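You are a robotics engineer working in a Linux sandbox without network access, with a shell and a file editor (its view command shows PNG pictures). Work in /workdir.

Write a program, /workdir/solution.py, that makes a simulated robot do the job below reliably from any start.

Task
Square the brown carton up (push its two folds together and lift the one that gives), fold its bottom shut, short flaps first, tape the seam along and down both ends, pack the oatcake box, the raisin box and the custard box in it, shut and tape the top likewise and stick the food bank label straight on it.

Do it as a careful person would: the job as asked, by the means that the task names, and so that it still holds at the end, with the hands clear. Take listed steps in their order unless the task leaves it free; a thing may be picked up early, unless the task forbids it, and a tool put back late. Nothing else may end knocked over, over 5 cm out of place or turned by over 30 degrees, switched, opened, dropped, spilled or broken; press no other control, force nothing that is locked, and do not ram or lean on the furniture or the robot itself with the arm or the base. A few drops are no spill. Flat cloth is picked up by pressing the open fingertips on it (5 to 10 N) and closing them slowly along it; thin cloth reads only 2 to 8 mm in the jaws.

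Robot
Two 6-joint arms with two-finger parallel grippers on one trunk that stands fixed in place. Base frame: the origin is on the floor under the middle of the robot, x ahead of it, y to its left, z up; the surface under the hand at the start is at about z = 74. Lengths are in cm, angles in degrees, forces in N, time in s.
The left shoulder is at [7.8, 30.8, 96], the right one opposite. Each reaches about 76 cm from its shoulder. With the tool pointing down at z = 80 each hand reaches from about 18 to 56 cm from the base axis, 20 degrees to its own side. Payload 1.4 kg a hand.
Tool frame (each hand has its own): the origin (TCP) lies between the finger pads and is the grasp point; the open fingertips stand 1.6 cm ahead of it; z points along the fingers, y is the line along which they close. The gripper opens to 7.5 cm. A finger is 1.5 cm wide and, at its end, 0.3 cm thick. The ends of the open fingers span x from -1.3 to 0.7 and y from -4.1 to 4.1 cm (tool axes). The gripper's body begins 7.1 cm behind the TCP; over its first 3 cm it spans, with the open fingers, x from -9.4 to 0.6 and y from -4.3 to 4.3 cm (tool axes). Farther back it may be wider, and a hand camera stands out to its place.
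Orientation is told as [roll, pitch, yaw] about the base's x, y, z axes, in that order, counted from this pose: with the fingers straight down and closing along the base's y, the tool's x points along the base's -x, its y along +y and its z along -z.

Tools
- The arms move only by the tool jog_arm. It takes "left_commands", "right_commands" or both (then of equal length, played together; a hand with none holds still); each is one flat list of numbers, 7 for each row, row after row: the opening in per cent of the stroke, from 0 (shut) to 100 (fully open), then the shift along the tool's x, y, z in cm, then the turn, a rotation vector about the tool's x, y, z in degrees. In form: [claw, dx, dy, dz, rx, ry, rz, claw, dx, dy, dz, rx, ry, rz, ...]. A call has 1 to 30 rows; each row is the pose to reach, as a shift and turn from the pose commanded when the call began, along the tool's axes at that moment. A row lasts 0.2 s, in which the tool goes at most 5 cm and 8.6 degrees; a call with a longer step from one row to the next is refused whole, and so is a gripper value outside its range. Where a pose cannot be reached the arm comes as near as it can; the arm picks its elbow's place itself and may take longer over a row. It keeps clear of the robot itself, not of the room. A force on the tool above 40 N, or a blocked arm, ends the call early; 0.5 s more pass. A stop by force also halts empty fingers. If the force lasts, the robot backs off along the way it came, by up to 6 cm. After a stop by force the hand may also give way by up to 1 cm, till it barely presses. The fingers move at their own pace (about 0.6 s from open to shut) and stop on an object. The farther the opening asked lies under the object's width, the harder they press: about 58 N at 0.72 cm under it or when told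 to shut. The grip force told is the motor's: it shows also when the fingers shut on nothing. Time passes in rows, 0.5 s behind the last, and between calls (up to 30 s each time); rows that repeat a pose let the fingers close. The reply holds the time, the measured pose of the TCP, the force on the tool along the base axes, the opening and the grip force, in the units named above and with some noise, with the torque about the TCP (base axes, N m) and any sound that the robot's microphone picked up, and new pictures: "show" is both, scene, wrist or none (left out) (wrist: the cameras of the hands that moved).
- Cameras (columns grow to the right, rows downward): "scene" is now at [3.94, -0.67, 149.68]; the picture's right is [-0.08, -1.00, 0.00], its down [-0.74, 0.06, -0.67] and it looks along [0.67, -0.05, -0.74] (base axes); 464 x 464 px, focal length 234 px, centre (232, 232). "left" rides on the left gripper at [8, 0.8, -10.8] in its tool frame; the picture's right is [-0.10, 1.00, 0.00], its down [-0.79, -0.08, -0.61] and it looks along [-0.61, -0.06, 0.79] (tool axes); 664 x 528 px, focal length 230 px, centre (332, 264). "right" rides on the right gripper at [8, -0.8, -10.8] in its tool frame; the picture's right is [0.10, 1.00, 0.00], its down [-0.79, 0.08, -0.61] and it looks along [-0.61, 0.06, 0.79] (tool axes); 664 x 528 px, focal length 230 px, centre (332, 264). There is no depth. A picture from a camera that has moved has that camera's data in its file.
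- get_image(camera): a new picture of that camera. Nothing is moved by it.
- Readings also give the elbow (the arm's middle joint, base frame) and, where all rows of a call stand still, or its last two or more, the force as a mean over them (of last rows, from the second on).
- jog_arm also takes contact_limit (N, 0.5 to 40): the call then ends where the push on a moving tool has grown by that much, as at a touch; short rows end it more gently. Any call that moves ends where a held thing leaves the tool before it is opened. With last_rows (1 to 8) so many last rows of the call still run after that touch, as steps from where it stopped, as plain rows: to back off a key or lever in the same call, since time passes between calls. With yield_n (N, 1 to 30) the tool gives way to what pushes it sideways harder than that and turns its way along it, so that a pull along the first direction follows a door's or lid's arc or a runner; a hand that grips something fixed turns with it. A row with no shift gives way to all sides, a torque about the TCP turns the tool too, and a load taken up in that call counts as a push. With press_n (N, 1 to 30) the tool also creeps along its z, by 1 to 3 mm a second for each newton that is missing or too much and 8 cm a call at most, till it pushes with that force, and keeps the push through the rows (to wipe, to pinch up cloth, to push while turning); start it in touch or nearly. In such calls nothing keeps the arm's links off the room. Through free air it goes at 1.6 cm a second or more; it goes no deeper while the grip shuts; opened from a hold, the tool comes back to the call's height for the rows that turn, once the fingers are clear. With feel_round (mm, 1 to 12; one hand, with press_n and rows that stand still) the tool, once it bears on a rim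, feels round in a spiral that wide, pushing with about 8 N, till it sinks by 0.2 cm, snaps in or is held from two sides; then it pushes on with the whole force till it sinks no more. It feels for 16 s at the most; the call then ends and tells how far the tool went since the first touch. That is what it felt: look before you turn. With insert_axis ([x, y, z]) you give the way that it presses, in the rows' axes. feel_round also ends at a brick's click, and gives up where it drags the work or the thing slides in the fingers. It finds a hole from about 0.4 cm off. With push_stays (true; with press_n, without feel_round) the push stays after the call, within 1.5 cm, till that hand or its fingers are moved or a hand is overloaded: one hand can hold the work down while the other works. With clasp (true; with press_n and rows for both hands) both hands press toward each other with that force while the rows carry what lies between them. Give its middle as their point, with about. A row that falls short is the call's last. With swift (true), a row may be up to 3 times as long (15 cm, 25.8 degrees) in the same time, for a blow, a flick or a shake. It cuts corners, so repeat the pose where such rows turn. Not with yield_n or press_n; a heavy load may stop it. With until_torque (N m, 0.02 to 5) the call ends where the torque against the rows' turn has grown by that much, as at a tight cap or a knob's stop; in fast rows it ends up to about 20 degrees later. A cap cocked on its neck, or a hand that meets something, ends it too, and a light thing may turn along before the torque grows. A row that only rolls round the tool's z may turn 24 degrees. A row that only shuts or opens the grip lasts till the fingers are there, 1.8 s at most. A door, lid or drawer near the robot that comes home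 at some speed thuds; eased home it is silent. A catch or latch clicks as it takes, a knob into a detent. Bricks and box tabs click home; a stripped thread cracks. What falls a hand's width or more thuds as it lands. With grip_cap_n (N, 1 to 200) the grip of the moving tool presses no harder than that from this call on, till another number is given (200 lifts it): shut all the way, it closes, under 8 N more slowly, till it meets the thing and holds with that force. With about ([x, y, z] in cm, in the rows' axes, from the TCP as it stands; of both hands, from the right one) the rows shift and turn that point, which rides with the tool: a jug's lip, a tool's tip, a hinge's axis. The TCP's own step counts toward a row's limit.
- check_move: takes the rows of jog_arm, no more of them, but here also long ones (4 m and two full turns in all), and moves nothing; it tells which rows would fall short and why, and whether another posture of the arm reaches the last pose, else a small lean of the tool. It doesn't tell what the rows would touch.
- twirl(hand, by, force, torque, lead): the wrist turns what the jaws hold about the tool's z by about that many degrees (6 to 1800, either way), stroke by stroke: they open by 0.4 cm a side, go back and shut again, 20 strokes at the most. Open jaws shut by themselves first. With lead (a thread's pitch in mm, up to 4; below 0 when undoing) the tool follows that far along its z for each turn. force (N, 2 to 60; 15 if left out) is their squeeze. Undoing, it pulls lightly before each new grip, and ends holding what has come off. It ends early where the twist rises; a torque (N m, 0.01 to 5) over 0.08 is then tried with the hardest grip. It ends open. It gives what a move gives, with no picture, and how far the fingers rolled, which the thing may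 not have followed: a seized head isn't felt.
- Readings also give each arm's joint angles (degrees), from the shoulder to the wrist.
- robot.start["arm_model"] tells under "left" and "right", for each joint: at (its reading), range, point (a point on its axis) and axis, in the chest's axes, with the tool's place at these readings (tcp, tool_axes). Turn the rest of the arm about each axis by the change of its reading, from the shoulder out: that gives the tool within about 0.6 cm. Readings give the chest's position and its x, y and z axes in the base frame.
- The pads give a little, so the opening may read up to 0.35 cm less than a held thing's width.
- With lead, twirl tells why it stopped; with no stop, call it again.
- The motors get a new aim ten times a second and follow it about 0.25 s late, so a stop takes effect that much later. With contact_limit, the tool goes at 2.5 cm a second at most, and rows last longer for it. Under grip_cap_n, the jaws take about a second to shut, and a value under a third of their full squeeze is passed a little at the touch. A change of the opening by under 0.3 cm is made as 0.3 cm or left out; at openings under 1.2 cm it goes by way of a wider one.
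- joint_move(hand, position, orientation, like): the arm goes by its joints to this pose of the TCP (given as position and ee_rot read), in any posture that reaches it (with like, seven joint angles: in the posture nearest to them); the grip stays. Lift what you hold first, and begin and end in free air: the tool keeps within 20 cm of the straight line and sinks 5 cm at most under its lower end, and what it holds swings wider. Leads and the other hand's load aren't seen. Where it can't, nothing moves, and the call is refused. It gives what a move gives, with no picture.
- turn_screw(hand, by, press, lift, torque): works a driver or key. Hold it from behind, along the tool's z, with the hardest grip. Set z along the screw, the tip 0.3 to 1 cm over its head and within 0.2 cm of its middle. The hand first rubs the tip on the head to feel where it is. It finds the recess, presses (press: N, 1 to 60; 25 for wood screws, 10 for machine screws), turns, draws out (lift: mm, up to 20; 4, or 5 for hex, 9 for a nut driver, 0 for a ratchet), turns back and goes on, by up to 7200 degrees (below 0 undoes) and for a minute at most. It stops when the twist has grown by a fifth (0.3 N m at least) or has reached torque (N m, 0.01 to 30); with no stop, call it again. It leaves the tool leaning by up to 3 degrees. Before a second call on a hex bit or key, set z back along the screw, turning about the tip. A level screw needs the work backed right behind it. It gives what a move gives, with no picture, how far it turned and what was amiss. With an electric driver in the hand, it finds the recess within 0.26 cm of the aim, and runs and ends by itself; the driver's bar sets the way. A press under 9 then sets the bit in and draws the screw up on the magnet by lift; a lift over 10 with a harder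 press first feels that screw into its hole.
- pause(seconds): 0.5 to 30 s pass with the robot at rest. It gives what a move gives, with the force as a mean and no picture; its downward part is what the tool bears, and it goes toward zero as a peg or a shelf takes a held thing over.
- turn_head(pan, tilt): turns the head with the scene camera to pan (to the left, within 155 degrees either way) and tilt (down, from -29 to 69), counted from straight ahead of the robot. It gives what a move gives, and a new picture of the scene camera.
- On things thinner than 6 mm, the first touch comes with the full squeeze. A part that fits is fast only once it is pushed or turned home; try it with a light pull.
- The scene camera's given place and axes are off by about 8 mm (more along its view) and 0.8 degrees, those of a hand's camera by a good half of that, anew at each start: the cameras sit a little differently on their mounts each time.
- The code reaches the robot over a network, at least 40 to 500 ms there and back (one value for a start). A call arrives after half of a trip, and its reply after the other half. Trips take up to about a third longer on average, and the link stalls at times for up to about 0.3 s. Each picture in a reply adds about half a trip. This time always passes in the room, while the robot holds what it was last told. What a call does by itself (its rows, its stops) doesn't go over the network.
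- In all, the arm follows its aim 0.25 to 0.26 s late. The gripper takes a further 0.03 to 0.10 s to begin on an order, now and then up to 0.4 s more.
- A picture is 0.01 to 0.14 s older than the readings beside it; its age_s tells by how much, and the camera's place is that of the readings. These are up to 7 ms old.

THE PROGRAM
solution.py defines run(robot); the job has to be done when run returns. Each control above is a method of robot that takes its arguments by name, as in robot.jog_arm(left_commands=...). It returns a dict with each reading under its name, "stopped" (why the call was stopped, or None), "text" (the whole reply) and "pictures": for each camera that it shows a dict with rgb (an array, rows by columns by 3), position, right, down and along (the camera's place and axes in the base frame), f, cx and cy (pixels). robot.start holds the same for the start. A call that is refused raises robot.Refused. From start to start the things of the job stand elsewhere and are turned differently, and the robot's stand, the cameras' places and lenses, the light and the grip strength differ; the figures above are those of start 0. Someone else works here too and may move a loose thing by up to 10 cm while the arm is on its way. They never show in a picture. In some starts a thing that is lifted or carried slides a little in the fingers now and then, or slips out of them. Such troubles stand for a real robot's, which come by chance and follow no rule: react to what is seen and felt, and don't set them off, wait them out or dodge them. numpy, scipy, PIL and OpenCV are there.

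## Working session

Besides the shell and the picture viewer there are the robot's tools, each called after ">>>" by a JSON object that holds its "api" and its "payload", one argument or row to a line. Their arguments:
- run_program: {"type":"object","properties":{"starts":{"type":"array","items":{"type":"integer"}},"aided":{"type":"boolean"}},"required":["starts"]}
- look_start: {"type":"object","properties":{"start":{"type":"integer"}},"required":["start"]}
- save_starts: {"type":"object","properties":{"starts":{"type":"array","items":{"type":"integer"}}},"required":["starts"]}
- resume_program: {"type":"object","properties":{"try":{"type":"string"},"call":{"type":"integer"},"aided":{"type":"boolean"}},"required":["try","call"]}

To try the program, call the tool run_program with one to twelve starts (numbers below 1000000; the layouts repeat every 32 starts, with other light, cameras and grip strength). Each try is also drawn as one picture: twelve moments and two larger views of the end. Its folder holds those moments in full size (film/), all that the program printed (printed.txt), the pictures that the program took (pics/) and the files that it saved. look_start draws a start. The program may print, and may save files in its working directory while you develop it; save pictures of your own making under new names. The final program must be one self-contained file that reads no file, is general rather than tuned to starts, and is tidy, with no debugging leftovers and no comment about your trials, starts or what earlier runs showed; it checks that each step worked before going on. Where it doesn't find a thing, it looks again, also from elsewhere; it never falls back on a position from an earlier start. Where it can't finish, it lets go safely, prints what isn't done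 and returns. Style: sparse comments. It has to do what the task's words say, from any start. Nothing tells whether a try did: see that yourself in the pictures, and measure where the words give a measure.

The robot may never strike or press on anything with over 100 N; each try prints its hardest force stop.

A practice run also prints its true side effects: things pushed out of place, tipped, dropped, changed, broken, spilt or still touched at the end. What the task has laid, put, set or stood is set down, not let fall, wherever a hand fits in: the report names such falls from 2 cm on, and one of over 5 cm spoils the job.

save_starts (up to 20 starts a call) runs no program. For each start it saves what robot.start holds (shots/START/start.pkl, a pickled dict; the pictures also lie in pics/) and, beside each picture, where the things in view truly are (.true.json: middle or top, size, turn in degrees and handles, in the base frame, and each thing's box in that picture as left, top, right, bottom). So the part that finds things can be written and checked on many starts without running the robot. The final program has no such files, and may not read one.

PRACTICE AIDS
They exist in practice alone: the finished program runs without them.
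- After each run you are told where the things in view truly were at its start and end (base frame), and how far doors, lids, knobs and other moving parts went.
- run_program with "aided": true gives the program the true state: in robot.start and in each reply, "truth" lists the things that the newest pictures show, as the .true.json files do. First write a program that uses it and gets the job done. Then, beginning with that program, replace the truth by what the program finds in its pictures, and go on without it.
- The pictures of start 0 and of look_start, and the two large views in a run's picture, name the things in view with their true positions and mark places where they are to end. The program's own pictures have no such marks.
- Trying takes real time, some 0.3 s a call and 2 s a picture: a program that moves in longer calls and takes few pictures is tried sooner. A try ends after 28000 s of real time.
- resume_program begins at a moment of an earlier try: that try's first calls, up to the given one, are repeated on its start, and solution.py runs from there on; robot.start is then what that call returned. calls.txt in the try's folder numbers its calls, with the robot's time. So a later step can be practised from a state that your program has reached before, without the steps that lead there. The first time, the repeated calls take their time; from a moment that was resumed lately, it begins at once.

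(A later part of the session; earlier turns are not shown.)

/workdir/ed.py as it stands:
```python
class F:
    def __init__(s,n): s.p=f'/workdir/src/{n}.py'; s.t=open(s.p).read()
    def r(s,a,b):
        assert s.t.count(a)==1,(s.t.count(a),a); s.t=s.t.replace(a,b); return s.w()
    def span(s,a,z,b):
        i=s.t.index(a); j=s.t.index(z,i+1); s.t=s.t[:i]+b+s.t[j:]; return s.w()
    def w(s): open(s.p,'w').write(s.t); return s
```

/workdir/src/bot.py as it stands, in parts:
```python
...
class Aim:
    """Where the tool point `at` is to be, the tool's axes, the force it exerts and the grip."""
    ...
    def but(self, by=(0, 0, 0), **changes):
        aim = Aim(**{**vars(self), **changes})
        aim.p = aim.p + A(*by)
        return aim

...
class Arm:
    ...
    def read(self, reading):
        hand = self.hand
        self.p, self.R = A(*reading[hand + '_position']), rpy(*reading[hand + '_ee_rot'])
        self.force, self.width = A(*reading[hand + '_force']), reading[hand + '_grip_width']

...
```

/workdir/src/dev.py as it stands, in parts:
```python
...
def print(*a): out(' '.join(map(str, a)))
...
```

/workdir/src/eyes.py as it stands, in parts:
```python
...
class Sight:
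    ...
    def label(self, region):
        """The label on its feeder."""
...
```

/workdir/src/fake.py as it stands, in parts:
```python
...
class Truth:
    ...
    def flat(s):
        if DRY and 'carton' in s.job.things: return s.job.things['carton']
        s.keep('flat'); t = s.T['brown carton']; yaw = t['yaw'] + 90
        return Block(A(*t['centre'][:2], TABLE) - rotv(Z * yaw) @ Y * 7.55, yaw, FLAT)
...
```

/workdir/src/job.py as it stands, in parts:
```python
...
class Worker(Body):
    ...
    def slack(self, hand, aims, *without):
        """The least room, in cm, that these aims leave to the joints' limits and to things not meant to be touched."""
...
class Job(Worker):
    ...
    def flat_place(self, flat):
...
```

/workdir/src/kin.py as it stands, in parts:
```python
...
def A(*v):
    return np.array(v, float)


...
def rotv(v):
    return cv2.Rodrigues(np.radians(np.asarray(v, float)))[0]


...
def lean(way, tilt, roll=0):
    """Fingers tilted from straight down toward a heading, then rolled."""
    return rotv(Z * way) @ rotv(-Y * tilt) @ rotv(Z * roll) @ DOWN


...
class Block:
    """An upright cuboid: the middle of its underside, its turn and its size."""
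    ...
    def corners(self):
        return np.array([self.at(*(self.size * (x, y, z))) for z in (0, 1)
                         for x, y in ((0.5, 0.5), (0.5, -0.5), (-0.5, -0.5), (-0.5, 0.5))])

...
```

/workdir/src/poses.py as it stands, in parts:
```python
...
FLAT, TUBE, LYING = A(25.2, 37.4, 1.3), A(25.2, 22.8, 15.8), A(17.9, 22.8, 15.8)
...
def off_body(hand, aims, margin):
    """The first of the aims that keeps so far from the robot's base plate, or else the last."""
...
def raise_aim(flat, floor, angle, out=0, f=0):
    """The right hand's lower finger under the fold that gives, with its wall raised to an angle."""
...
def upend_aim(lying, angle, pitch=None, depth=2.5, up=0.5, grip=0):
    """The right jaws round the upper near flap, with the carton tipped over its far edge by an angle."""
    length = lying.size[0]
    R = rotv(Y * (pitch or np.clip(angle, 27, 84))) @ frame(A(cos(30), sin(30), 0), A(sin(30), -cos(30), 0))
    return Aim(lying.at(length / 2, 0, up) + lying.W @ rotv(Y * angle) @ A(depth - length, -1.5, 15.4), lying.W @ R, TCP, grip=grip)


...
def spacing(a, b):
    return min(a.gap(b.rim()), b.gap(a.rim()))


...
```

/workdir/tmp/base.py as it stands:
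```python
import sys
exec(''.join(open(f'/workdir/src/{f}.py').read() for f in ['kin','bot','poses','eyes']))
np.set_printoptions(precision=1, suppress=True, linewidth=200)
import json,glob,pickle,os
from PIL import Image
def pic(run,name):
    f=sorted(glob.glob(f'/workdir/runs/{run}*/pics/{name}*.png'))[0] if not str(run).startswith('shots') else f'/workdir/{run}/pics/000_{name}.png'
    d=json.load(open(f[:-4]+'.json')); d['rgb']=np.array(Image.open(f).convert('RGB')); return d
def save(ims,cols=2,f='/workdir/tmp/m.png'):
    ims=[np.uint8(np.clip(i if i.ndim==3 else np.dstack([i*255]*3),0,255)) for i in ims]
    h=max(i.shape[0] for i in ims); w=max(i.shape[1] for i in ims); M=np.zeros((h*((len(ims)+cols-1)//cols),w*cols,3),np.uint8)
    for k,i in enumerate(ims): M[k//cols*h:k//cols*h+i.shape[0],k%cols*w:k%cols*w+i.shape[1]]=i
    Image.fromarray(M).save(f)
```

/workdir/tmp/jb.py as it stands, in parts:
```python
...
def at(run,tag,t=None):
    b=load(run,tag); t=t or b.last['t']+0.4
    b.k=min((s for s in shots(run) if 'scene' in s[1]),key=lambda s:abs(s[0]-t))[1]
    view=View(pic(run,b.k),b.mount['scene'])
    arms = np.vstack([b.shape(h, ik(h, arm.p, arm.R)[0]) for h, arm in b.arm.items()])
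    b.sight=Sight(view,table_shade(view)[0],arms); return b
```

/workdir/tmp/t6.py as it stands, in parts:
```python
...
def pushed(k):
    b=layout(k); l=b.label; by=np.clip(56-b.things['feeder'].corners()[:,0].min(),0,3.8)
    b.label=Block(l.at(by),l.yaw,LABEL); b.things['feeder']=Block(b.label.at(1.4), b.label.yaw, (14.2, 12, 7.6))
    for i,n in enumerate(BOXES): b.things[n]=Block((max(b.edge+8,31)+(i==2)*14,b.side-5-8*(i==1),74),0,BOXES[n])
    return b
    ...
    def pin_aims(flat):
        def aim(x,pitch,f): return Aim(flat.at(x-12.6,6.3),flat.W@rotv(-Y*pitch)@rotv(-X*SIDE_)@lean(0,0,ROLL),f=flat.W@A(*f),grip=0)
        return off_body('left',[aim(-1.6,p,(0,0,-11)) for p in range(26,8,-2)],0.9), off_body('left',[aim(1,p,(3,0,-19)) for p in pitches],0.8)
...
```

```bash
cd /workdir && cat src/eyes.py; cat src/dev.py src/main.py src/x1.py mk.py
```

```text
# ---------------------------------------------------------------- vision

PLATE_EDGES = 16.35, -8.2, 44.1, 85
KERNEL = np.ones((5, 5), np.uint8)


class View:
    """A picture with its camera."""

    def __init__(self, picture, mount=(0, 0, 0, 0, 0, 0)):
        self.rgb = np.asarray(picture['rgb'], np.float32)
        R = Rot.from_matrix(np.column_stack([picture[k] for k in ('right', 'down', 'along')])).as_matrix()
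        self.R, self.p = R @ rotv(mount[3:]), A(*picture['position']) + R @ A(*mount[:3])
        self.f, self.centre = picture['f'], A(picture['cx'], picture['cy']) - 0.5

    def pixels(self, points):
        q = (np.asarray(points) - self.p) @ self.R
        return self.centre + self.f * q[..., :2] / np.maximum(q[..., 2:], 0.5)

    def onto(self, pixels, z):
        """Where the rays through these pixels meet a level."""
        d = (np.asarray(pixels) - self.centre) / self.f
        d = np.concatenate([d, np.ones_like(d[..., :1])], -1) @ self.R.T
        return self.p + d * (z - self.p[2]) / np.minimum(d[..., 2:], -0.01)


def sample(image, pixels):
    grid = np.float32(pixels).reshape(len(pixels), -1, 2)
    return cv2.remap(image, grid, None, cv2.INTER_LINEAR, borderMode=cv2.BORDER_REPLICATE).reshape(pixels.shape[:-1] + image.shape[2:])


def grid(xs, ys, z):
    return np.stack(np.meshgrid(xs, ys, [z], indexing='ij'), -1)[:, :, 0]


def find_mount(picture):
    """How the scene camera sits off its given pose, from the edges of the robot's own dark base plate."""
    front, back, side, level = PLATE_EDGES
    edges = [(A(front, y, level), X) for y in np.arange(-38, 39, 1.5)]
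    edges += [(A(back, s * y, level), -X) for y in np.arange(14, 39, 1.0) for s in (1, -1)]
    edges += [(A(x, s * side, level), Y * s) for x in np.r_[-6.5:0:0.4, 13.8:15.3:0.3] for s in (1, -1)]
    points, outward = np.array(edges).transpose(1, 0, 2)
    mount, t = np.zeros(6), np.linspace(-1, 1, 81)
    for reach in (3.5, 1.6, 1.2):
        view = View(picture, mount)
        pixels = view.pixels(points[:, None] + outward[:, None] * t[:, None] * reach)
        grey = sample(view.rgb.mean(2), pixels)
        dark, light = np.median(grey[:, :15], 1), np.percentile(grey[:, -25:], 60, 1)
        k = (grey > (dark + light)[:, None] / 2).argmax(1)
        good = (light > dark * 1.5) & (dark < np.median(dark) * 1.4) & (k > 5)
        found = pixels[np.arange(len(k)), k][good]

        def misfit(m):
            off = ((View(picture, m).onto(found, level) - points[good]) * outward[good]).sum(1)
            return np.r_[off / (1 + np.abs(off) * 4) ** 0.5 / 0.6, m / A(0.5, 0.5, 1.2, 0.6, 0.6, 0.6)]

        mount = least_squares(misfit, mount).x
    return mount


def table_shade(view):
    """The table's own colour as it drifts across the picture, and on the whole."""
    h, w = view.rgb.shape[:2]
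    pixels = view.pixels(grid(np.arange(22, 78, 1.5), np.arange(-70, 46, 1.5), TABLE)).reshape(-1, 2)
    pixels = pixels[((pixels > 0) & (pixels < (w - 1, h - 1))).all(1)]
    colour = np.log(sample(cv2.blur(view.rgb, (3, 3)), pixels) + 1)
    low, high = pixels.min(0), pixels.max(0)

    def terms(p):
        u, v = np.moveaxis((np.clip(p, low, high) - low) / (high - low) - 0.5, -1, 0)
        return np.stack([u * 0 + 1, u, v, u * u, u * v, v * v], -1)

    white = np.median(colour[colour[:, 2] >= np.percentile(colour[:, 2], 60)], 0)
    colour -= white
    k, M = np.zeros((6, 3)), terms(pixels)
    for limit in (0.2, 0.12, 0.07, 0.05):
        off = colour - M @ k
        good = (np.abs(off.mean(1)) < limit * 1.5) & (np.ptp(off, axis=1) < limit * 0.7)
        k = np.linalg.solve(M[good].T @ M[good] + np.diag([0.1, 0.3, 0.3, 0.6, 0.6, 0.6]), M[good].T @ colour[good])
    return np.exp(white + terms(np.stack(np.meshgrid(np.arange(w), np.arange(h)), -1)) @ k), np.exp(white + colour[good].mean(0))


def ramp(v, low, high):
    return np.clip((v - low) / (high - low), 0, 1)


def colours(shade):
    """How much each pixel looks like each of the job's materials, from 0 to 1."""
    r, g, b = np.moveaxis(shade, -1, 0)
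    total = r + g + b + 0.25
    red, yellow = (r - g) / total, (g - b) / total
    warm = ramp(red + yellow, 0.02, 0.115) * ramp(yellow - 0.25 * red, -0.01, 0.015)
    raisin = ramp(yellow - red, 0.04, 0.1) * ramp(yellow, 0.04, 0.09)
    return {'oatcake box': ramp(-red - yellow, 0.03, 0.11) * ramp(-yellow, 0.01, 0.04),
            'raisin box': raisin,
            'custard box': ramp(red, 0.02, 0.07) * ramp(-yellow - 0.1 * red, -0.005, 0.012),
            'red': ramp(red - yellow, 0.07, 0.16) * ramp(yellow + 0.12 * red, -0.005, 0.012),
            'card': warm * (1 - raisin),
            'warmth': red + yellow,
            'light': r + g + b,
            'dark': ramp(total, 3, 1.4) * ramp(red + yellow, 0.04, 0.02),
            'table': ramp(total, 2.5, 2.9) * ramp(np.abs(red) + np.abs(yellow), 0.04, 0.025) * ramp(red, -0.02, -0.008)}


def blobs(mask, join=1):
    """The pixels of each patch in a mask, largest first."""
    solid = np.uint8(mask > 0.5)
    count, labels = cv2.connectedComponents(cv2.dilate(solid, np.ones((join, join), np.uint8)))
    return sorted((np.argwhere((labels == i) & (solid > 0))[:, ::-1] for i in range(1, count)), key=len, reverse=True)


def fingers(shade):
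    return np.uint8((shade.max(2) < 0.5) & (np.abs(colours(shade)['warmth'] - 0.01) < 0.075))


def find_hand_mount(picture, white, arm):
    """How a hand's camera sits off its given place, from the tips of the open fingers."""
    view = View(picture)
    dark = cv2.medianBlur(fingers(cv2.blur(view.rgb, (3, 3)) / np.float32(white)), 5)
    tips, found = [arm.point(A(0.15, s * 4, 1.6)) for s in (1, -1)], []
    for u, v in np.int32(view.pixels(tips)):
        pixels = max(blobs(dark[v - 22:v + 45, u - 30:u + 30]), key=len, default=np.zeros((1, 2)))
        found.append(pixels[pixels[:, 1] < pixels[:, 1].min() + 3].mean(0) + (u - 30, v - 22))
    fit = least_squares(lambda m: np.r_[(View(picture, (*m, 0, 0, 0)).pixels(tips) - found).ravel(), m * 2], np.zeros(3))
    return np.r_[fit.x * (fit.cost < 25), 0, 0, 0]


def paint(shape, outlines, zoom=1, holes=0):
    """Fills the hulls of some sets of pixels; the last ones may be holes."""
    canvas = np.zeros(shape[:2], np.uint8)
    for i, pixels in enumerate(outlines):
        points = np.int32(np.clip((np.asarray(pixels) + 0.5) * zoom - 0.5, -9e3, 9e3) * 16)
        cv2.fillConvexPoly(canvas, cv2.convexHull(points), int(i < len(outlines) - holes), shift=4)
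    return canvas


def match(view, mask, model, starts, steps, seen, holes=0):
    """Moves a model of convex solids until its outline fits a mask; returns its numbers and the share that fits."""
    pixels = np.vstack([view.pixels(solid) for start in starts for solid in model(*start)])
    margin = max(np.ptp(pixels, axis=0).max() * 0.3, 8)
    low = np.int32(np.clip(pixels.min(0) - margin, 0, A(*mask.shape[::-1]) - 2))
    high = np.int32(np.maximum(pixels.max(0) + margin, low + 2))
    window = np.s_[low[1]:high[1], low[0]:high[0]]
    zoom = int(np.clip(380 / (high - low).max(), 1, 6))
    gain = (2 * mask[window] - 1) * seen[window]
    gain = cv2.resize(cv2.GaussianBlur(np.float32(gain), (0, 0), 0.9), None, fx=zoom, fy=zoom)

    def cover(numbers):
        return paint(gain.shape, [view.pixels(solid) - low for solid in model(*numbers)], zoom, holes)

    def score(numbers):
        canvas = cover(numbers)
        return cv2.mean(gain, canvas)[0] * cv2.countNonZero(canvas)

    def climb(numbers, sizes):
        best = score(numbers)
        for size in sizes:
            for _ in range(12):
                moves = [numbers + s * size * step for step in np.diag(steps) for s in (1, -1)]
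                moves += [(a + b) - numbers for a, b in combinations(sorted(moves, key=score)[-3:], 2)]
                top, move = max(((score(m), m) for m in moves), key=lambda m: m[0])
                if top <= best:
                    break
                best, numbers = top, move
        return best, numbers

    rough = sorted((A(*start) for start in starts), key=score)[-3:]
    numbers = climb(max((climb(start, (1, 0.5)) for start in rough), key=lambda m: m[0])[1], (0.25, 0.12, 0.06))[1]
    inside, patch = cover(numbers) > 0, gain > 0
    return numbers, (inside & patch).sum() / max((inside & (gain < 0) | patch).sum(), 1)


def filled(mask, pixels):
    """A patch with its print and its holes filled in."""
    hull = paint(mask.shape, [pixels])
    return np.maximum(mask * cv2.dilate(hull, np.ones((3, 3), np.uint8)), cv2.erode(hull, np.ones((3, 3), np.uint8)))


def cuboid(size):
    return lambda x, y, yaw: [Block((x, y, TABLE), yaw, size - A(0.5, 0.5, 0)).corners()]


def drum(gun, radius, levels):
    return [gun.at(HUB[0] + radius * cos(a), HUB[1] + radius * sin(a), z) for a in range(0, 360, 30) for z in levels]


def red_parts(x, y, yaw):
    gun = Gun((x, y, TABLE), yaw)
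    return [drum(gun, 3.7, [5.6]), Block(gun.at(0.4, 0, 1.6), yaw, (12.4, 2.1, 2.6)).corners()]


def feeder_parts(x, y, yaw):
    """The feeder's body, and the white part of the label on it."""
    label = Block((x, y, TABLE), yaw, LABEL)
    return [Block(label.at(2.6), yaw, FEEDER).corners(), Block(label.at(-1.1, 0, 7.5), yaw, (9.2, 7.6, 0)).corners()]


def tube_parts(x, y, yaw, angle):
    tube, angle = Block((x, y, TABLE), yaw, TUBE), max(angle, 15)
    return [[tube.at(u, v - up * cos(angle), up * sin(angle) + 0.4 * (up > 0)) for u in (-12.3, 12.3) for v in (-11.1, 11.1) for up in (0, 15.2)]]


class Form:
    """A state of the carton: its size, and a model of its outline with the numbers to try."""

    def __init__(self, size, model=None, turns=range(-90, 90, 15), more=((),)):
        self.size, self.model, self.turns, self.more = size, model or cuboid(size), turns, more


def standing(hinge, short=90, near=90, far=90):
    """The carton on end, with its upper flaps folded by so many degrees."""
    def parts(x, y, yaw):
        body = Block((x, y, TABLE), wrap(yaw, 180), (2 * WIDE - 0.1, 2 * LONG - 0.1, hinge + 0.2))
        flaps = [[body.at(s * (WIDE - r * sin(a)), v, hinge + r * cos(a)) for v in (-11, 11) for r in (0, FLAP)] for s, a in ((1, far), (-1, near))]
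        flaps += [[body.at(u, s * (LONG - r * sin(short)), hinge + r * cos(short)) for u in (-7.5, 7.5) for r in (0, 7)] for s in (1, -1)]
        return [body.corners(), *flaps]

    return Form(A(2 * WIDE + 0.4, 2 * LONG + 0.4, hinge + max(FLAP * cos(min(near, far)), 0.3)), parts)


FLAT_FORM, LYING_FORM = Form(FLAT, cuboid(FLAT - (0.1, 0.4, 0.3))), Form(LYING, turns=range(-45, 46, 15))
TUBE_FORM = Form(TUBE, tube_parts, range(-30, 31, 15), [(a,) for a in (30, 60, 90)])


def unfolded(carton, form):
    """The outline that a flat or opened carton has when flat, and how far its wall stands up."""
    return (carton, 0) if form is FLAT_FORM else (Block(carton.at(0, -7.6), carton.yaw, FLAT), carton.angle)


class Sight:
    """What one picture shows of the job's things; the finders give None for what they can't make out."""

    def __init__(self, view, white, arms=()):
        self.view, self.shade = view, view.rgb / np.float32(white)
        self.mask = colours(self.shade)
        self.seen = np.ones(view.rgb.shape[:2], np.uint8)
        for *centre, radius in arms:
            depth = (A(*centre) - view.p) @ view.R[:, 2]
            if depth > radius:
                cv2.circle(self.seen, tuple(map(int, view.pixels(A(*centre)))), int(view.f * (radius + 0.7) / depth + 1), 0, -1)

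    def area(self, points):
        return paint(self.seen.shape, [self.view.pixels(points)])

    def share(self, kind, points):
        return sample(self.mask[kind], self.view.pixels(np.array(points)))

    def patches(self, kind, region, least, join=0.3, seen=1):
        """Patches of a material within a region, at least so many square cm large."""
        def scale(p):
            return max((p - self.view.p) @ self.view.R[:, 2], 5) / self.view.f

        found = blobs(self.mask[kind] * self.area(region.corners()) * self.seen * seen, int(join / scale(region.foot)) + 1)
        return [p for p in found if len(p) * scale(self.view.onto(p.mean(0), TABLE + 3)) ** 2 > least]

    def table(self):
        """The table's front and left edge."""
        xs, ys = np.arange(45, 15, -0.25), np.arange(38, 75, 0.25)
        front = cv2.blur(self.share('table', grid(xs, np.arange(-55, 44, 0.25), TABLE)), (48, 3))
        edge = xs[np.argmin(front.max(1) > 0.8)] + 0.6
        side = self.share('table', grid(np.arange(edge + 3, edge + 45), ys, TABLE))
        return edge, ys[np.argmin(side.mean(0) > 0.35)] - 0.3

    def box(self, name, region):
        for pixels in self.patches(name, region, 10, 2)[:2]:
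            x, y, _ = self.view.onto(pixels.mean(0), TABLE + 2.5)
            starts = [(x, y, yaw) for yaw in range(0, 180, 15)]
            (x, y, yaw), fit = match(self.view, filled(self.mask[name], pixels), cuboid(BOXES[name]), starts, (0.6, 0.6, 8), self.seen)
            if fit > 0.7:
                return Block((x, y, TABLE), wrap(yaw, 180), BOXES[name])
        return None

    def gun(self, region):
        patches = self.patches('red', region, 5)[:3]
        places = [self.view.onto(p.mean(0), TABLE + 4.5) for p in patches]
        starts = [(*a[:2], heading(b - a) - 12) for a, b in permutations(places, 2)]
        starts += [(*(a - rotv(Z * yaw) @ X * 6)[:2], yaw) for a in places for yaw in range(-180, 180, 20)]
        if starts:
            mask = self.mask['red'] * cv2.dilate(paint(self.seen.shape, patches), KERNEL)
            (x, y, yaw), fit = match(self.view, mask, red_parts, starts, (1, 1, 5), self.seen)
            if fit > 0.65:
                return Gun((x, y, TABLE), wrap(yaw))
        return None

    def label(self, region):
        """The label on its feeder."""
        seen = self.seen * (self.mask['card'] < 0.5)
        for pixels in self.patches('dark', region, 50, 0.8)[:3]:
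            x, y, _ = self.view.onto(pixels.mean(0), TABLE + 4)
            starts = [(x - 2, y, a) for a in range(-60, 61, 15)]
            mask = self.mask['dark'] * cv2.dilate(paint(seen.shape, [pixels]), KERNEL)
            (x, y, yaw), fit = match(self.view, mask, feeder_parts, starts, (1, 1, 8), seen, 1)
            white = self.area(feeder_parts(x, y, yaw)[1])
            if fit > 0.6 and cv2.mean(seen, white)[0] > 0.7 and cv2.mean(mask, white * seen)[0] < 0.4:
                return Block((x, y, TABLE), yaw, LABEL)
        return None

    def card(self, region, gun, form, guess=None):
        """The carton in a given form, with how well that fits; what the gun's roll covers is left out."""
        seen = self.seen * (1 - self.area(drum(gun, 6.2, (0, 5.8)))) if gun else self.seen
        patches = self.patches('card', region, 60, 0.3, seen)
        if not patches:
            return None
        x, y, _ = guess.foot if guess else self.view.onto(patches[0].mean(0), TABLE + form.size[2] / 2)
        near = self.area(Block((x, y, TABLE), 0, (46, 54, form.size[2])).corners())
        mask = cv2.morphologyEx(self.mask['card'] * near, cv2.MORPH_CLOSE, KERNEL)
        places = [(x, y, guess.yaw)] if guess else [(x + u, y + v, yaw) for yaw in form.turns for u, v in ((-2, 0), (1, 0), (0, 4), (0, -4))]
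        starts = [(*place, *more) for place in places for more in form.more]
        numbers = match(self.view, mask, form.model, starts, (1.5, 1.5, 6, 6)[:len(starts[0])], seen)[0]
        outline = paint(seen.shape, [self.view.pixels(part) for part in form.model(*numbers)])
        patch = np.zeros_like(seen)
        patch[tuple(patches[0].T[::-1])] = 1
        agreed = outline * np.maximum(cv2.dilate(np.uint8(mask > 0.5), KERNEL[:3, :3]), cv2.erode(outline, KERNEL, iterations=2))
        carton = Block((*numbers[:2], TABLE), wrap(numbers[2], 180), form.size)
        carton.angle, carton.fit = numbers[-1], (agreed * seen).sum() / max((np.maximum(patch, outline) * seen).sum(), 1)
        return carton

    def open_above(self, carton):
        """Whether the carton's dim inside shows at its top rather than at its near side."""
        x, _, z = carton.size
        faces = [[[carton.at(*point) for point in ((t * x / 2, y, z), (-x / 2, y, z * (1 + t) / 2))] for t in (-0.5, 0, 0.5)] for y in range(-7, 8)]
        top, near = np.median(self.share('light', faces), (0, 1))
        return top < near

    def near_flap(self, carton, hinge):
        """How far the near flap is folded, from how much it hides of the gap between the short ones."""
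        angles = range(-10, 46, 5)
        edge = [[carton.at(FLAP * sin(a) - WIDE, y, hinge + FLAP * cos(a)) for y in (-1.5, 0, 1.5)] for a in angles]
        light = np.median(self.share('light', edge) * (self.share('card', edge) > 0.5), 1)
        return angles[np.argmin([*(light[1:] > 0.7 * light[0]), False])]

    def tape(self, points, bare):
        """Which points look browner than the bare card does."""
        return self.share('warmth', points) > max(np.median(self.share('warmth', bare)), 0.08) * 1.24

    def taped(self, carton, height, side):
        """The share of one half of the seam that has tape on both its sides."""
        def strip(*xs):
            return [[carton.at(x, side * y, height) for x in xs] for y in np.arange(0.3, 10.1, 0.5)]

        return np.all([self.tape(strip(0.8 * s, 1.1 * s, 1.4 * s), strip(-5.5, 5.5)).any(1) for s in (1, -1)], 0).mean()

    def tape_down(self, carton, hinge):
        """How far the tape reaches down the right end wall."""
        def strip(*xs):
            return [[carton.at(x, -LONG, hinge + z) for x in xs] for z in np.arange(1, -6, -0.2)]

        return (self.tape(strip(*np.arange(-6, 6, 0.2)), strip(-5.5, 5.5)[15:]).sum(1) * 0.2 > 3).sum() * 0.2

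    def roller(self, guess):
        """The middle of the roller, from the strip of tape that runs over it."""
        xs, ys = np.arange(-6, 6, 0.15), np.arange(4.5, -4.5, -0.15)
        strip = self.share('card', grid(xs, ys, 1.4) + guess)
        wide = strip.sum(0) * 0.15 > 2.5
        k = np.argmax(wide[1:] > wide[:-1]) + 1
        run = strip[:, k + 3:k + 9].mean(1) if 1 < k < len(ys) - 9 else xs * 0
        if not 3.5 < run.sum() * 0.15 < 7:
            return None
        return guess + A(xs @ run / run.sum(), ys[k] - 1.8, 0)

    def label_end(self, guess, side):
        """The free end of the held label, against the card below it; the hand is on the given side."""
        xs, ys = np.arange(-6, 6, 0.15), np.arange(-4, 4, 0.15)
        paper = 1 - self.share('card', [[guess.at(x, side * y) for y in ys] for x in xs])
        k = np.argmax(paper.sum(0) * 0.15 > 4.5)
        run = paper[:, k + 2:k + 6].mean(1) if 0 < k < len(ys) - 9 else xs * 0
        if not 6 < run.sum() * 0.15 < 9.5:
            return None
        middle = xs @ run / run.sum() - 0.5
        rows = np.abs(xs - middle) < 3.1
        slope, y = np.polyfit(xs[rows] - middle, side * (ys[k + 8] - paper[rows, :k + 8].sum(1) * 0.15), 1)
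        return Block(guess.at(middle, y), guess.yaw + heading((1, slope)), LABEL)

    def stuck_label(self, carton, place):
        def model(x, y, yaw):
            return [Block((x, y, place.foot[2]), yaw, (LABEL[1], LABEL[0], 0)).corners()]

        top = self.area(Block(place.foot, place.yaw, (2 * WIDE - 1, 2 * LONG - 1.6, 0)).corners())
        (x, y, yaw), fit = match(self.view, 1 - self.mask['card'], model, [(*place.foot[:2], place.yaw)], (0.6, 0.6, 4), top)
        return Block((x, y, place.foot[2]), yaw, LABEL) if fit > 0.65 else None

import pickle, base64, sys, time
np.set_printoptions(precision=1, suppress=True, linewidth=200)
DRY = False; MOUNT27 = {'left': A(-0.16, 0.27, -0.78, 0, 0, 0), 'right': A(-0.44, -0.14, 0.09, 0, 0, 0)}; WHITE27 = {'left': A(175.4, 164.3, 152.7), 'right': A(200.3, 181.6, 166.)}
KNOWN = ('t:', 'left_', 'right_', 'chest', 'head', 'left joints', 'right joints', 'stops so far')
PTS = {'brown carton': (0, -7.7, 0), 'brown carton left wall': (11.2, 0, 0), 'brown carton right wall': (-11.2, 0, 0), 'brown carton back wall': (0, 7.7, 0)}
def flapstr(T): return ' '.join(''.join(w[0] for w in n.split()[2:]) + f"={t['now']:.0f}" for n, t in sorted(T.items()) if 'now' in t and abs(t['now']) > 1.5 and abs(t['now'] - 90) > 0.7 and n.split()[2:] not in (['back', 'wall'], ['right', 'wall']))
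FULL = open('full.txt', 'w'); _print = print
def out(s, loud=True):
    s = s.replace('  ', ' ').replace('[ ', '['); FULL.write(s + '\n'); FULL.flush()
    if loud: _print(s)
def print(*a): out(' '.join(map(str, a)))
def note(b, tag, *more):
    T = {t['name']: t for t in b.last.get('truth', [])}
    if tag == 'survey': more = [f"{k[:3]}{v.foot[:2]}{v.yaw:.0f}" for k, v in b.things.items() if k != 'carton']
    if tag == 'carton': c = b.things['carton']; more = [c.foot[:2], round(c.yaw, 1), f"h{c.size[2]:.1f} a{c.angle:.0f} fit{c.fit:.2f}"]
    s = f"[{tag} t{b.last['t']:.0f}] " + ' '.join(f"{m[:3]}{T[m]['centre']} y{T[m]['yaw']:.0f} t{T[m]['tilt']}" if isinstance(m, str) and m in T else f'{m:.2f}' if isinstance(m, float) else str(m) for m in more)
    for h, a in b.arm.items():
        if norm(a.aim.p - REST[h].p) > 1: s += f" {h[0].upper()}e{a.point(a.aim.at) - a.aim.p}"
    out(s + ' ' + flapstr(T), tag in LOUD)
LOUD = ()
_take = Body.take
def take(s, reply):
    for l in reply['text'].split('\n'):
        if l and not l.startswith(KNOWN): out(f"   ! t{reply['t']:.0f} " + l[:200], 'heard' not in l or 'thud' in l)
    return _take(s, reply)
Body.take = take
_standing = standing
def standing(*a): f = _standing(*a); f.key = a; return f
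def plain(v):
    if isinstance(v, Form): return {'__form': getattr(v, 'key', None) or next(k for k in ('FLAT_FORM', 'TUBE_FORM', 'LYING_FORM') if globals()[k] is v)}
    if isinstance(v, dict): return {k: plain(x) for k, x in v.items()}
    if isinstance(v, (list, tuple)): return type(v)(plain(x) for x in v)
    if type(v).__name__ in globals() and hasattr(v, '__dict__'): return {'__class': type(v).__name__, **plain({k: x for k, x in vars(v).items() if k not in ('sight', 'robot', 'last', 'left', 'right') and not k.startswith('_')})}
    return v
def build(v):
        if '__form' in v: k = v['__form']; return globals()[k] if isinstance(k, str) else standing(*(k + k[-1:] if len(k) == 3 else k))
        d = {k: build(x) for k, x in v.items() if k != '__class'}
        if '__class' in v:
            o = object.__new__(globals()[v['__class']]); o.__dict__.update(d); return o
        return d
    if isinstance(v, (list, tuple)): return type(v)(build(x) for x in v)
    return v
def checkpoint(b, tag):
    if not DRY: pickle.dump((b.last['t'], plain(b), {k: v for k, v in b.last.items() if k != 'pictures'}), open(f'ck_{tag}.pkl', 'wb'))
def restore(robot):
    b = object.__new__(Job); b.robot = robot
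    vars(b).update(vars(build(pickle.loads(base64.b64decode(RESUME))[1])))
    b.left, b.right = b.arm['left'], b.arm['right']
    if not isinstance(b.mount, dict): b.mount = {'scene': b.mount, **MOUNT27}; b.white = WHITE27
    for a in b.arm.values(): vars(a).setdefault('loose', False)
    vars(b).setdefault('holder', None); vars(b).setdefault('limp', STAGE in TAGS[:5])
    b.take(b.robot.start); b.look(); return b

TAGS = 'begin clear room square upend short1 long1 tape1 tape2 topple upright pack1 pack2 pack3 short2 long2 tape3 tape4 label smooth stow'.split()
def run(robot):
    b = restore(robot) if RESUME else Job(robot); stages = list(zip(TAGS, b.plan()))
    if RESUME: stages = stages[TAGS.index(STAGE) + 1:]
    for tag, (_, f, *args) in stages:
        try: b.attempt(f, *args, tries=TRIES)
        except Trouble as e: print('TROUBLE', tag, e, b.last['t']); break
        out(f"== {tag} {b.last['t']}", False); checkpoint(b, tag)
        if tag == UNTIL: break
    print('END', tag, b.last['t'])
    robot.get_image(camera='scene'); robot.turn_head(pan=150, tilt=-20)

def fine(b):
    T = {t['name']: t for t in b.last.get('truth', [])}
    return ' '.join(''.join(w[0] for w in n.split()[2:]) + f"={t['now']}@{t['centre']}" for n, t in sorted(T.items()) if n[13:] in ('left wall', 'left bottom flap', 'front bottom flap', 'back bottom flap'))
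def square_up(self):
    flat, angle = unfolded(self.find_carton(FLAT_FORM, TUBE_FORM), self.form)
    self.lay_out()
    flat = self.things['carton']
    floor = self.pin(flat)
    flat, angle = self.see_fold(flat)
    self.go(right=[raise_aim(flat, floor + 0.25, max(angle - 20, 0), out) for out in (2, -2.4)], step=0.6)
    touch = (self.right.aim.p - self.right.point()) @ flat.W @ Y - 2 if angle < 5 else 0
    self.peer('left'); self.peer('right'); self.look()
    note(self, 'under', touch, floor, self.left.point(), self.right.point(), fine(self))
    for a in (0, 3, 6, 10, 14, 20):
        self.go(right=raise_aim(flat, floor, a, touch * (1 - a / 90), 6 if a < 5 else 4.5), step=1.2)
        self.peer('left'); self.peer("right"); self.look()
        note(self, 'raised', a, self.left.force, self.right.force, fine(self))
    raise SystemExit
Job.square_up = square_up
import sys,glob,os,pickle,base64,subprocess
# mk.py [RUN@tag] [until=tag] [loud=a,b] [files...]
os.chdir('/workdir'); extra="RESUME = None\n"; opt=dict(until='',loud='',tries='2'); files=[]
for a in sys.argv[1:]:
    if '@' in a:
        run,tag=a.split('@'); d=[r for r in sorted(glob.glob('runs/*')) if os.path.basename(r).startswith(run)][0]
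        raw=open(f'{d}/ck_{tag}.pkl','rb').read(); t=pickle.loads(raw)[0]
        calls=[l.split() for l in open(d+'/calls.txt') if l[0].isdigit()]
        n=min(calls,key=lambda c:abs(float(c[1])-t)); print('resume',os.path.basename(d),'call',n,t)
        extra=f"RESUME = {base64.b64encode(raw).decode()!r}\nSTAGE = {tag!r}\n"
    elif '=' in a: k,v=a.split('='); opt[k]=v
    else: files.append(a)
open('solution.py','w').write(''.join(open(f'src/{f}.py').read() for f in ['kin','bot','poses','eyes','dev','job','main']+files)+extra+f"TRIES = {opt['tries']}\nUNTIL = {opt['until']!r}\nLOUD = {tuple(opt['loud'].split(','))!r}\n")
subprocess.run(['python3','-m','py_compile','solution.py']); subprocess.run(['date'])
```

```bash
cd /workdir && cat tmp/jb.py tmp/lays.py tmp/t5.py tmp/t6.py; cat lg.sh; ls runs | tail -20
```

```text
exec(open('/workdir/tmp/base.py').read())
os.chdir('/workdir/tmp')
exec(open('/workdir/src/dev.py').read()); exec(open('/workdir/src/job.py').read()); print=_print
def load(run,tag):
    d=glob.glob(f'/workdir/runs/{run}')[0]
    b=object.__new__(Job); t,s,last=pickle.load(open(f'{d}/ck_{tag}.pkl','rb')); vars(b).update(vars(build(s))); b.last=last
    b.left,b.right=b.arm['left'],b.arm['right']; return b
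def shots(run):
    d=f'/workdir/runs/{run}'; calls=[l.split() for l in open(d+'/calls.txt') if l[0].isdigit()]
    s=[c for c in calls if c[3] in('get_image','turn_head')]
    pics=sorted((f for f in map(os.path.basename,glob.glob(d+'/pics/*.png')) if not f.startswith('000')),key=lambda f:int(f.split('_')[0]))
    return [(float(c[1]),p[:-4]) for c,p in zip(s[::-1][:len(pics)][::-1],pics)]
def at(run,tag,t=None):
    b=load(run,tag); t=t or b.last['t']+0.4
    b.k=min((s for s in shots(run) if 'scene' in s[1]),key=lambda s:abs(s[0]-t))[1]
    view=View(pic(run,b.k),b.mount['scene'])
    arms = np.vstack([b.shape(h, ik(h, arm.p, arm.R)[0]) for h, arm in b.arm.items()])
    b.sight=Sight(view,table_shade(view)[0],arms); return b
exec(open('/workdir/tmp/jb.py').read())
def layout(k):
    b=load('101_start31','begin'); T={}
    for f in glob.glob(f'/workdir/shots/{k}/pics/*.true.json'): T.update({t['name']:t for t in json.load(open(f))['things']})
    v=View(pic(f'shots/{k}','scene')); s=Sight(v,table_shade(v)[0])
    b.edge,b.side=EDGES[k]
    b.things={n:Block((*T[n]['centre'][:2],74),wrap(T[n]['yaw'],180),BOXES[n]) for n in BOXES}
    l=T['food bank label']; b.label=Block((*l['centre'][:2],74),l['yaw']+90,LABEL); b.things['feeder']=Block(b.label.at(1.4), b.label.yaw, (14.2, 12, 7.6))
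    c=T.get('brown carton',{'centre':(47,-14),'yaw':-90}); yaw=wrap(c['yaw']+90,180); b.things['carton']=Block(Block((*c['centre'][:2],74),yaw,FLAT).at(0,-7.6),yaw,FLAT)
    b.T=T; return b
EDGES={0: (32.4, 44.7), 1: (32.6, 39.2), 2: (19.6, 50.0), 3: (27.85, 54.7), 4: (45.6, 39.95), 5: (28.1, 55.0), 6: (29.6, 60.45), 7: (31.6, 56.2), 8: (23.1, 60.2), 9: (45.6, 53.7), 10: (23.35, 55.2), 11: (28.85, 50.7), 12: (45.6, 45.2), 13: (23.1, 45.0), 14: (24.1, 37.7), 15: (33.1, 53.7), 16: (33.35, 37.7), 17: (19.6, 45.0), 18: (19.6, 50.0), 19: (45.6, 55.95), 20: (45.6, 37.7), 21: (32.6, 60.2), 22: (23.1, 50.0), 23: (45.6, 37.7), 24: (22.35, 54.95), 25: (19.6, 59.7), 26: (32.6, 45.0), 27: (28.4, 59.7), 28: (23.35, 37.7), 29: (23.1, 60.0), 30: (32.6, 48.7), 31: (32.6, 40.0)}
EDGES.update({1:(32.6,40),3:(28.2,55),4:(28.2,45),6:(28.2,60),7:(32.6,55),9:(23.1,45),10:(23.1,55),11:(28.2,50),12:(23.1,45),14:(23.1,45),15:(32.6,55),16:(32.6,50),19:(23.1,55),20:(23.1,60),23:(23.1,45),24:(23.1,55),28:(23.1,50),30:(32.6,50)})
exec(open('/workdir/tmp/base.py').read())
S=np.linspace(0,8.7,20); w=np.interp(S,[0,2.2,4.2,6.6,8.7],[0.9,1.6,3.7,5.9,7]); t=np.interp(S,[0,6.6,8.7],[0.3,2.5,2.5])
P=np.array([[x,y*tt,1.6-s] for s,ww,tt in zip(S,w,t) for x in np.linspace(0.6,-ww,8) for y in (1,-1)])
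PAL=np.array([[x,y,z] for x in (0.6,-9.4) for y in (4.3,-4.3) for z in (-7.1,-10)])
def clear(R,y0):
    q=P@R.T; tip=q[:16]; off=A(-11.7-tip[:,0].max(),y0-(R@TIP)[1],0.3-tip[:,2].min())
    def c(q,r=0):
        z=np.clip(q[:,2]-0.3,0,15); yc=np.where(z<9.6,18.7-np.sqrt(225-z*z),99)
        return (np.max([-12.6-q[:,0],(q[:,1]-yc)*0.6,q[:,2]-16],0)-r).min()
    return c(q+off),c(PAL@R.T+off),c(A(8.5,0,-11.6)[None]@R.T+off,1.9),(PAL@R.T+off)[:,2].min()
def hold(flat,side,pitch,roll,y0=6.5):
    R=rotv(-Y*pitch)@rotv(-X*side)@lean(0,0,roll)
    aim=Aim(flat.at(-11.9,y0),flat.W@R,f=flat.W@A(3,0,14-pitch),grip=0); q,m=aim.joints('left')
    return clear(R,y0),m,min(off_plate(balls('left',q+give('left',q,aim.p,aim.f))),off_plate(balls('left',q)))
if __name__=='__main__':
  for side in (-20,-8,4,16,28):
    print(side,' | '.join(f"r{roll} p{p} {A(*clear(rotv(-Y*p)@rotv(-X*side)@lean(0,0,roll),6.5))}" for roll,p in ((-90,34),(-105,34),(-115,34),(-105,30),(-115,30))))
  for x,y,yaw in product((40,43),(-22,-17,-12),(-10,0,10)):
    f=Block((x,y,74),yaw,FLAT); r=[]
    for side,pitch,roll in product(range(-24,33,4),(28,30,32,34),range(-125,-89,5)):
        c,m,pl=hold(f,side,pitch,roll)
        if m>3 and pl>0.8: r.append((round(min(c[0],c[1]+0.5,c[2]+0.3),2),side,pitch,roll))
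    print(x,y,yaw,[tuple(map(float,k)) for k in sorted(r)[::-1][:3]])
exec(open('/workdir/tmp/lays.py').read())
src=open('/workdir/tmp/t5.py').read(); exec(src[src.index('S=np'):src.index('def hold')])
from multiprocessing import Pool
def pushed(k):
    b=layout(k); l=b.label; by=np.clip(56-b.things['feeder'].corners()[:,0].min(),0,3.8)
    b.label=Block(l.at(by),l.yaw,LABEL); b.things['feeder']=Block(b.label.at(1.4), b.label.yaw, (14.2, 12, 7.6))
    for i,n in enumerate(BOXES): b.things[n]=Block((max(b.edge+8,31)+(i==2)*14,b.side-5-8*(i==1),74),0,BOXES[n])
    return b
def make(SIDE_,ROLL,pitches):
    def pin_aims(flat):
        def aim(x,pitch,f): return Aim(flat.at(x-12.6,6.3),flat.W@rotv(-Y*pitch)@rotv(-X*SIDE_)@lean(0,0,ROLL),f=flat.W@A(*f),grip=0)
        return off_body('left',[aim(-1.6,p,(0,0,-11)) for p in range(26,8,-2)],0.9), off_body('left',[aim(1,p,(3,0,-19)) for p in pitches],0.8)
    return pin_aims
def one(k):
    global pin_aims
    b=pushed(k); o=f"{k:2d} e{b.edge:.0f} f{b.things['feeder'].corners()[:,0].min():.0f}"
    for v in (None,(22,-105,(32,30,28)),(28,-100,(31,29,27))):
        pin_aims=make(*v) if v else OLD
        s,p=b.flat_place(b.things['carton']); o+=f" | {s:5.2f} {p.foot[0]:.0f},{p.foot[1]:.0f},{p.yaw}"
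    return o
OLD=pin_aims
for s,r,p in ((22,-105,32),(22,-105,28),(28,-100,31),(28,-100,27),(18,-108,32)): print(s,r,p,A(*clear(rotv(-Y*p)@rotv(-X*s)@lean(0,0,r),6.3)))
print('\n'.join(Pool(8).map(one,range(32))))
# lg.sh run start pattern [n] [width]
grep -E "$3" /workdir/runs/$1_start$2/full.txt | cut -c1-${5:-150} | tail -${4:-30}
108_start17
108_start18
108_start2
108_start21
108_start25
108_start26
108_start29
108_start30
108_start31
108_start5
108_start8
109_start17
110_start21
111_start5
112_start5
113_start5
114_start5
115_start5
116_start17
117_start17
```

```bash
cd /workdir && cat tmp/base.py | head -40; time python3 tmp/t5.py
```

```text
import sys
exec(''.join(open(f'/workdir/src/{f}.py').read() for f in ['kin','bot','poses','eyes']))
np.set_printoptions(precision=1, suppress=True, linewidth=200)
import json,glob,pickle,os
from PIL import Image
def pic(run,name):
    f=sorted(glob.glob(f'/workdir/runs/{run}*/pics/{name}*.png'))[0] if not str(run).startswith('shots') else f'/workdir/{run}/pics/000_{name}.png'
    d=json.load(open(f[:-4]+'.json')); d['rgb']=np.array(Image.open(f).convert('RGB')); return d
def save(ims,cols=2,f='/workdir/tmp/m.png'):
    ims=[np.uint8(np.clip(i if i.ndim==3 else np.dstack([i*255]*3),0,255)) for i in ims]
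    h=max(i.shape[0] for i in ims); w=max(i.shape[1] for i in ims); M=np.zeros((h*((len(ims)+cols-1)//cols),w*cols,3),np.uint8)
    for k,i in enumerate(ims): M[k//cols*h:k//cols*h+i.shape[0],k%cols*w:k%cols*w+i.shape[1]]=i
    Image.fromarray(M).save(f)
-20 r-90 p34 [-0.4 -1.3  6.2  2.4] | r-105 p34 [-0.2  0.3  4.2  1.7] | r-115 p34 [0.1 0.3 3.  1.3] | r-105 p30 [-0.3 -0.3  3.2  2.2] | r-115 p30 [ 0.  -0.2  2.   2. ]
-8 r-90 p34 [-0.1 -0.1  5.5  4.2] | r-105 p34 [0.2 0.6 3.7 3.2] | r-115 p34 [0.4 0.8 2.5 2.7] | r-105 p30 [ 0.1 -0.   2.8  3.9] | r-115 p30 [0.3 0.2 1.6 3.4]
4 r-90 p34 [0.1 0.6 4.5 5.3] | r-105 p34 [0.5 0.8 2.8 4.5] | r-115 p34 [0.7 1.  1.7 3.8] | r-105 p30 [0.4 0.1 2.  5.2] | r-115 p30 [0.6 0.4 0.9 4.6]
16 r-90 p34 [0.4 1.5 5.2 5. ] | r-105 p34 [0.8 0.7 1.7 4.8] | r-115 p34 [0.9 1.  0.6 4.6] | r-105 p30 [0.7 0.1 1.  5.4] | r-115 p30 [ 0.8  0.4 -0.1  5.3]
28 r-90 p34 [0.8 1.5 7.1 4.4] | r-105 p34 [1.1 1.9 6.5 4.1] | r-115 p34 [1.2 1.5 5.9 4. ] | r-105 p30 [0.9 1.1 6.4 4.6] | r-115 p30 [1.1 1.5 5.8 4.5]
40 -22 -10 [(0.9, 32.0, 30.0, -95.0), (0.88, 32.0, 28.0, -100.0), (0.75, 28.0, 30.0, -95.0)]
40 -22 0 [(-0.26, 0.0, 28.0, -90.0)]
40 -22 10 []
40 -17 -10 [(0.88, 32.0, 28.0, -100.0), (0.75, 28.0, 28.0, -100.0), (0.72, 32.0, 30.0, -90.0)]
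40 -17 0 [(-0.32, -8.0, 28.0, -95.0), (-0.34, -4.0, 28.0, -90.0), (-0.41, -12.0, 28.0, -95.0)]
40 -17 10 [(-0.2, -4.0, 28.0, -95.0), (-0.23, -4.0, 30.0, -90.0), (-0.26, 0.0, 28.0, -90.0)]
40 -12 -10 [(0.72, 32.0, 30.0, -90.0), (0.72, 32.0, 28.0, -95.0), (0.68, 28.0, 28.0, -95.0)]
40 -12 0 [(-0.32, -8.0, 28.0, -95.0), (-0.34, -4.0, 28.0, -90.0), (-0.37, -24.0, 28.0, -105.0)]
40 -12 10 [(-0.1, -8.0, 28.0, -100.0), (-0.18, -16.0, 28.0, -105.0), (-0.2, -4.0, 28.0, -95.0)]
43 -22 -10 [(1.25, 32.0, 30.0, -125.0), (1.25, 32.0, 28.0, -125.0), (1.24, 32.0, 32.0, -115.0)]
43 -22 0 [(1.24, 32.0, 28.0, -120.0), (1.22, 32.0, 28.0, -115.0), (1.13, 28.0, 28.0, -115.0)]
43 -22 10 [(0.88, 32.0, 28.0, -100.0), (0.81, 24.0, 28.0, -105.0), (0.75, 28.0, 28.0, -100.0)]
43 -17 -10 [(1.25, 32.0, 30.0, -125.0), (1.25, 32.0, 28.0, -125.0), (1.24, 32.0, 30.0, -115.0)]
43 -17 0 [(1.24, 32.0, 28.0, -120.0), (1.22, 32.0, 28.0, -115.0), (1.13, 28.0, 28.0, -115.0)]
43 -17 10 [(0.75, 28.0, 28.0, -100.0), (0.72, 32.0, 28.0, -95.0), (0.69, 24.0, 28.0, -100.0)]
43 -12 -10 [(1.25, 32.0, 28.0, -125.0), (1.24, 32.0, 30.0, -115.0), (1.24, 32.0, 30.0, -120.0)]
43 -12 0 [(1.22, 32.0, 28.0, -115.0), (1.13, 28.0, 28.0, -115.0), (1.08, 32.0, 30.0, -105.0)]
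43 -12 10 [(0.69, 24.0, 28.0, -100.0), (0.68, 28.0, 28.0, -95.0), (0.63, 20.0, 28.0, -100.0)]
real	0m5.036s
user	0m5.139s
sys	0m0.020s
```

```bash
cd /workdir && python3 - <<'E'
from ed import F
f=F('poses')
f.span('def pin_aims(flat):','def raise_aim(','''def pin_aims(flat):
    """The left fingertip on the lower layer's near edge: as it feels its way, and as it holds, leant clear of the rising walls."""
    def aim(x, f, pitch, side=28, roll=100):
        R = rotv(-Y * pitch) @ rotv(-X * side) @ lean(0, 0, -roll)
        return Aim(flat.at(x - 12.6, 6.3), flat.W @ R, f=flat.W @ A(*f), grip=0)

    holds = [aim(1, (3, 0, -19), *way) for way in ((31,), (29,), (28, 30, 95), (28, 32, 90))]
    return off_body('left', [aim(-1.6, (0, 0, -11), pitch) for pitch in range(26, 8, -2)], 0.9), off_body('left', holds, 0.8)


''')
F('job').r("room = min(room, self.slack('right', right, 'carton'), (-hold.f[2] - 14.5) * 0.3)\n        return min(room, self.slack('left', [feel.but(Z * 5, f=Z * 0), feel, hold], 'carton'))","return min(room, self.slack('right', right, 'carton'), self.slack('left', [feel.but(Z * 5, f=Z * 0), feel, hold], 'carton'))")
E
cat > tmp/t7.py <<'E'
exec(open('/workdir/tmp/lays.py').read())
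from multiprocessing import Pool
src=open('/workdir/tmp/t6.py').read(); exec(src[src.index('def pushed'):src.index('def make')])
def parts(b,flat):
    swept = Block(flat.at(0, 6), flat.yaw, (25.2, 49.4, 15))
    o={name[:4]:spacing(x, swept) for name, x in b.things.items() if name != 'carton'}
    tube = Block(flat.at(0, 7.6), flat.yaw, TUBE)
    feel, hold = pin_aims(flat)
    o['r']=A(*[b.slack('right',[raise_aim(flat, 0.2, a, out)],'carton') for a, out in ((0, 2.5), (45, 0), (90, 0), (140, 0))])
    o['u']=A(*[b.slack('right',[upend_aim(tube, 0, *more, grip=100)],'carton') for more in ((45, -2.5), (27, 2.5, 0))])
    o['l']=A(*[b.slack('left',[a],'carton') for a in (feel.but(Z * 5, f=Z * 0), feel, hold)])
    return {k:np.round(v,1) for k,v in o.items()}
def one(k):
    b=pushed(k); s,p=b.flat_place(b.things['carton'])
    return f"{k:2d} e{b.edge:.0f} f{b.things['feeder'].corners()[:,0].min():.0f} {b.label.foot[:2]} {b.label.yaw:.0f}| {s:5.2f} {p.foot[0]:.0f},{p.foot[1]:.0f},{p.yaw} "+(str(parts(b,p)) if s<1 else '')
print('\n'.join(Pool(2).map(one,range(32))))
E
time python3 tmp/t7.py
```

```text
 0 e32 f68 [76.2 -3. ] 26|  1.21 48,-26,0 
 1 e33 f68 [ 74. -10.] 0|  1.40 51,-26,0 
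 2 e20 f56 [61.7  0. ] 0|  1.19 42,-14,0 
 3 e28 f63 [69.  5.] 0|  2.58 47,-14,0 
 4 e28 f62 [ 70.2 -11.2] 26|  1.36 45,-20,0 
 5 e28 f55 [63.6  8.6] -34|  1.22 45,-16,10 
 6 e28 f63 [69. 10.] 0|  1.98 46,-10,0 
 7 e33 f66 [71.8 12.7] -4|  1.40 48,-14,0 
 8 e23 f56 [62.9  8.8] 14|  1.25 44,-14,5 
 9 e23 f59 [66.7  3.3] 17|  1.85 50,-22,10 
10 e23 f58 [64.  5.] 0|  1.25 44,-14,5 
11 e28 f63 [70.5  0. ] -20|  1.70 47,-22,0 
12 e23 f58 [64. -5.] 0|  1.25 45,-18,5 
13 e23 f58 [64. -5.] 0|  1.25 45,-18,5 
14 e23 f58 [64. -5.] 0|  1.25 45,-18,5 
15 e33 f69 [76.7 13.3] -30|  1.40 48,-14,0 
16 e33 f64 [70.4 -1.5] -3|  1.40 48,-22,0 
17 e20 f52 [58.2 -7.8] 2| -0.35 39,-4,-10 {'oatc': np.float64(8.8), 'rais': np.float64(0.9), 'cust': np.float64(10.0), 'feed': np.float64(0.1), 'r': array([ 0.6,  8.8, 12. ,  5.3]), 'u': array([2. , 4.7]), 'l': array([ 2.9,  0.4, -0.4])}
18 e20 f55 [62.8  8.6] 34|  1.22 45,-16,10 
19 e23 f60 [67.9  6.6] 25|  1.25 44,-14,5 
20 e23 f56 [63.9  5.4] 31|  1.39 46,-10,20 
21 e33 f63 [71.2 16.1] -29|  1.40 48,-14,0 
22 e23 f56 [62.5  7.6] -8|  1.40 48,-22,15 
23 e23 f61 [67.9 -2.6] -8|  1.44 43,-22,-10 
24 e23 f58 [64.8  5.9] 17|  1.25 45,-18,5 
25 e20 f55 [61.1  0.1] -2|  0.89 41,-4,-5 {'oatc': np.float64(24.2), 'rais': np.float64(16.3), 'cust': np.float64(24.9), 'feed': np.float64(1.1), 'r': array([3.9, 9.7, 9.6, 3.5]), 'u': array([3. , 5.4]), 'l': array([3.7, 1.2, 0.9])}
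26 e33 f65 [ 71.4 -15.1] 2|  1.40 51,-26,0 
27 e28 f63 [69. 10.] 0|  1.97 45,-12,0 
28 e23 f60 [66.8  7.9] -12|  1.35 44,-16,5 
29 e23 f59 [66.4 20.6] -21|  1.33 45,-10,0 
30 e33 f68 [74.  0.] 0|  1.43 50,-20,0 
31 e33 f64 [ 70.1 -15. ] 3|  1.49 50,-26,0 
real	0m16.703s
user	0m32.294s
sys	0m0.251s
```

```bash
cd /workdir && python3 mk.py 108_start17@room until=upend tries=3 loud=pin,pinned,carton,under,lay,raised,bent,pinched,stood,carried
```

```text
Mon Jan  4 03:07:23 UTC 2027
resume 108_start17 call ['63', '106.0', 's', 'jog_arm'] 106.0
```

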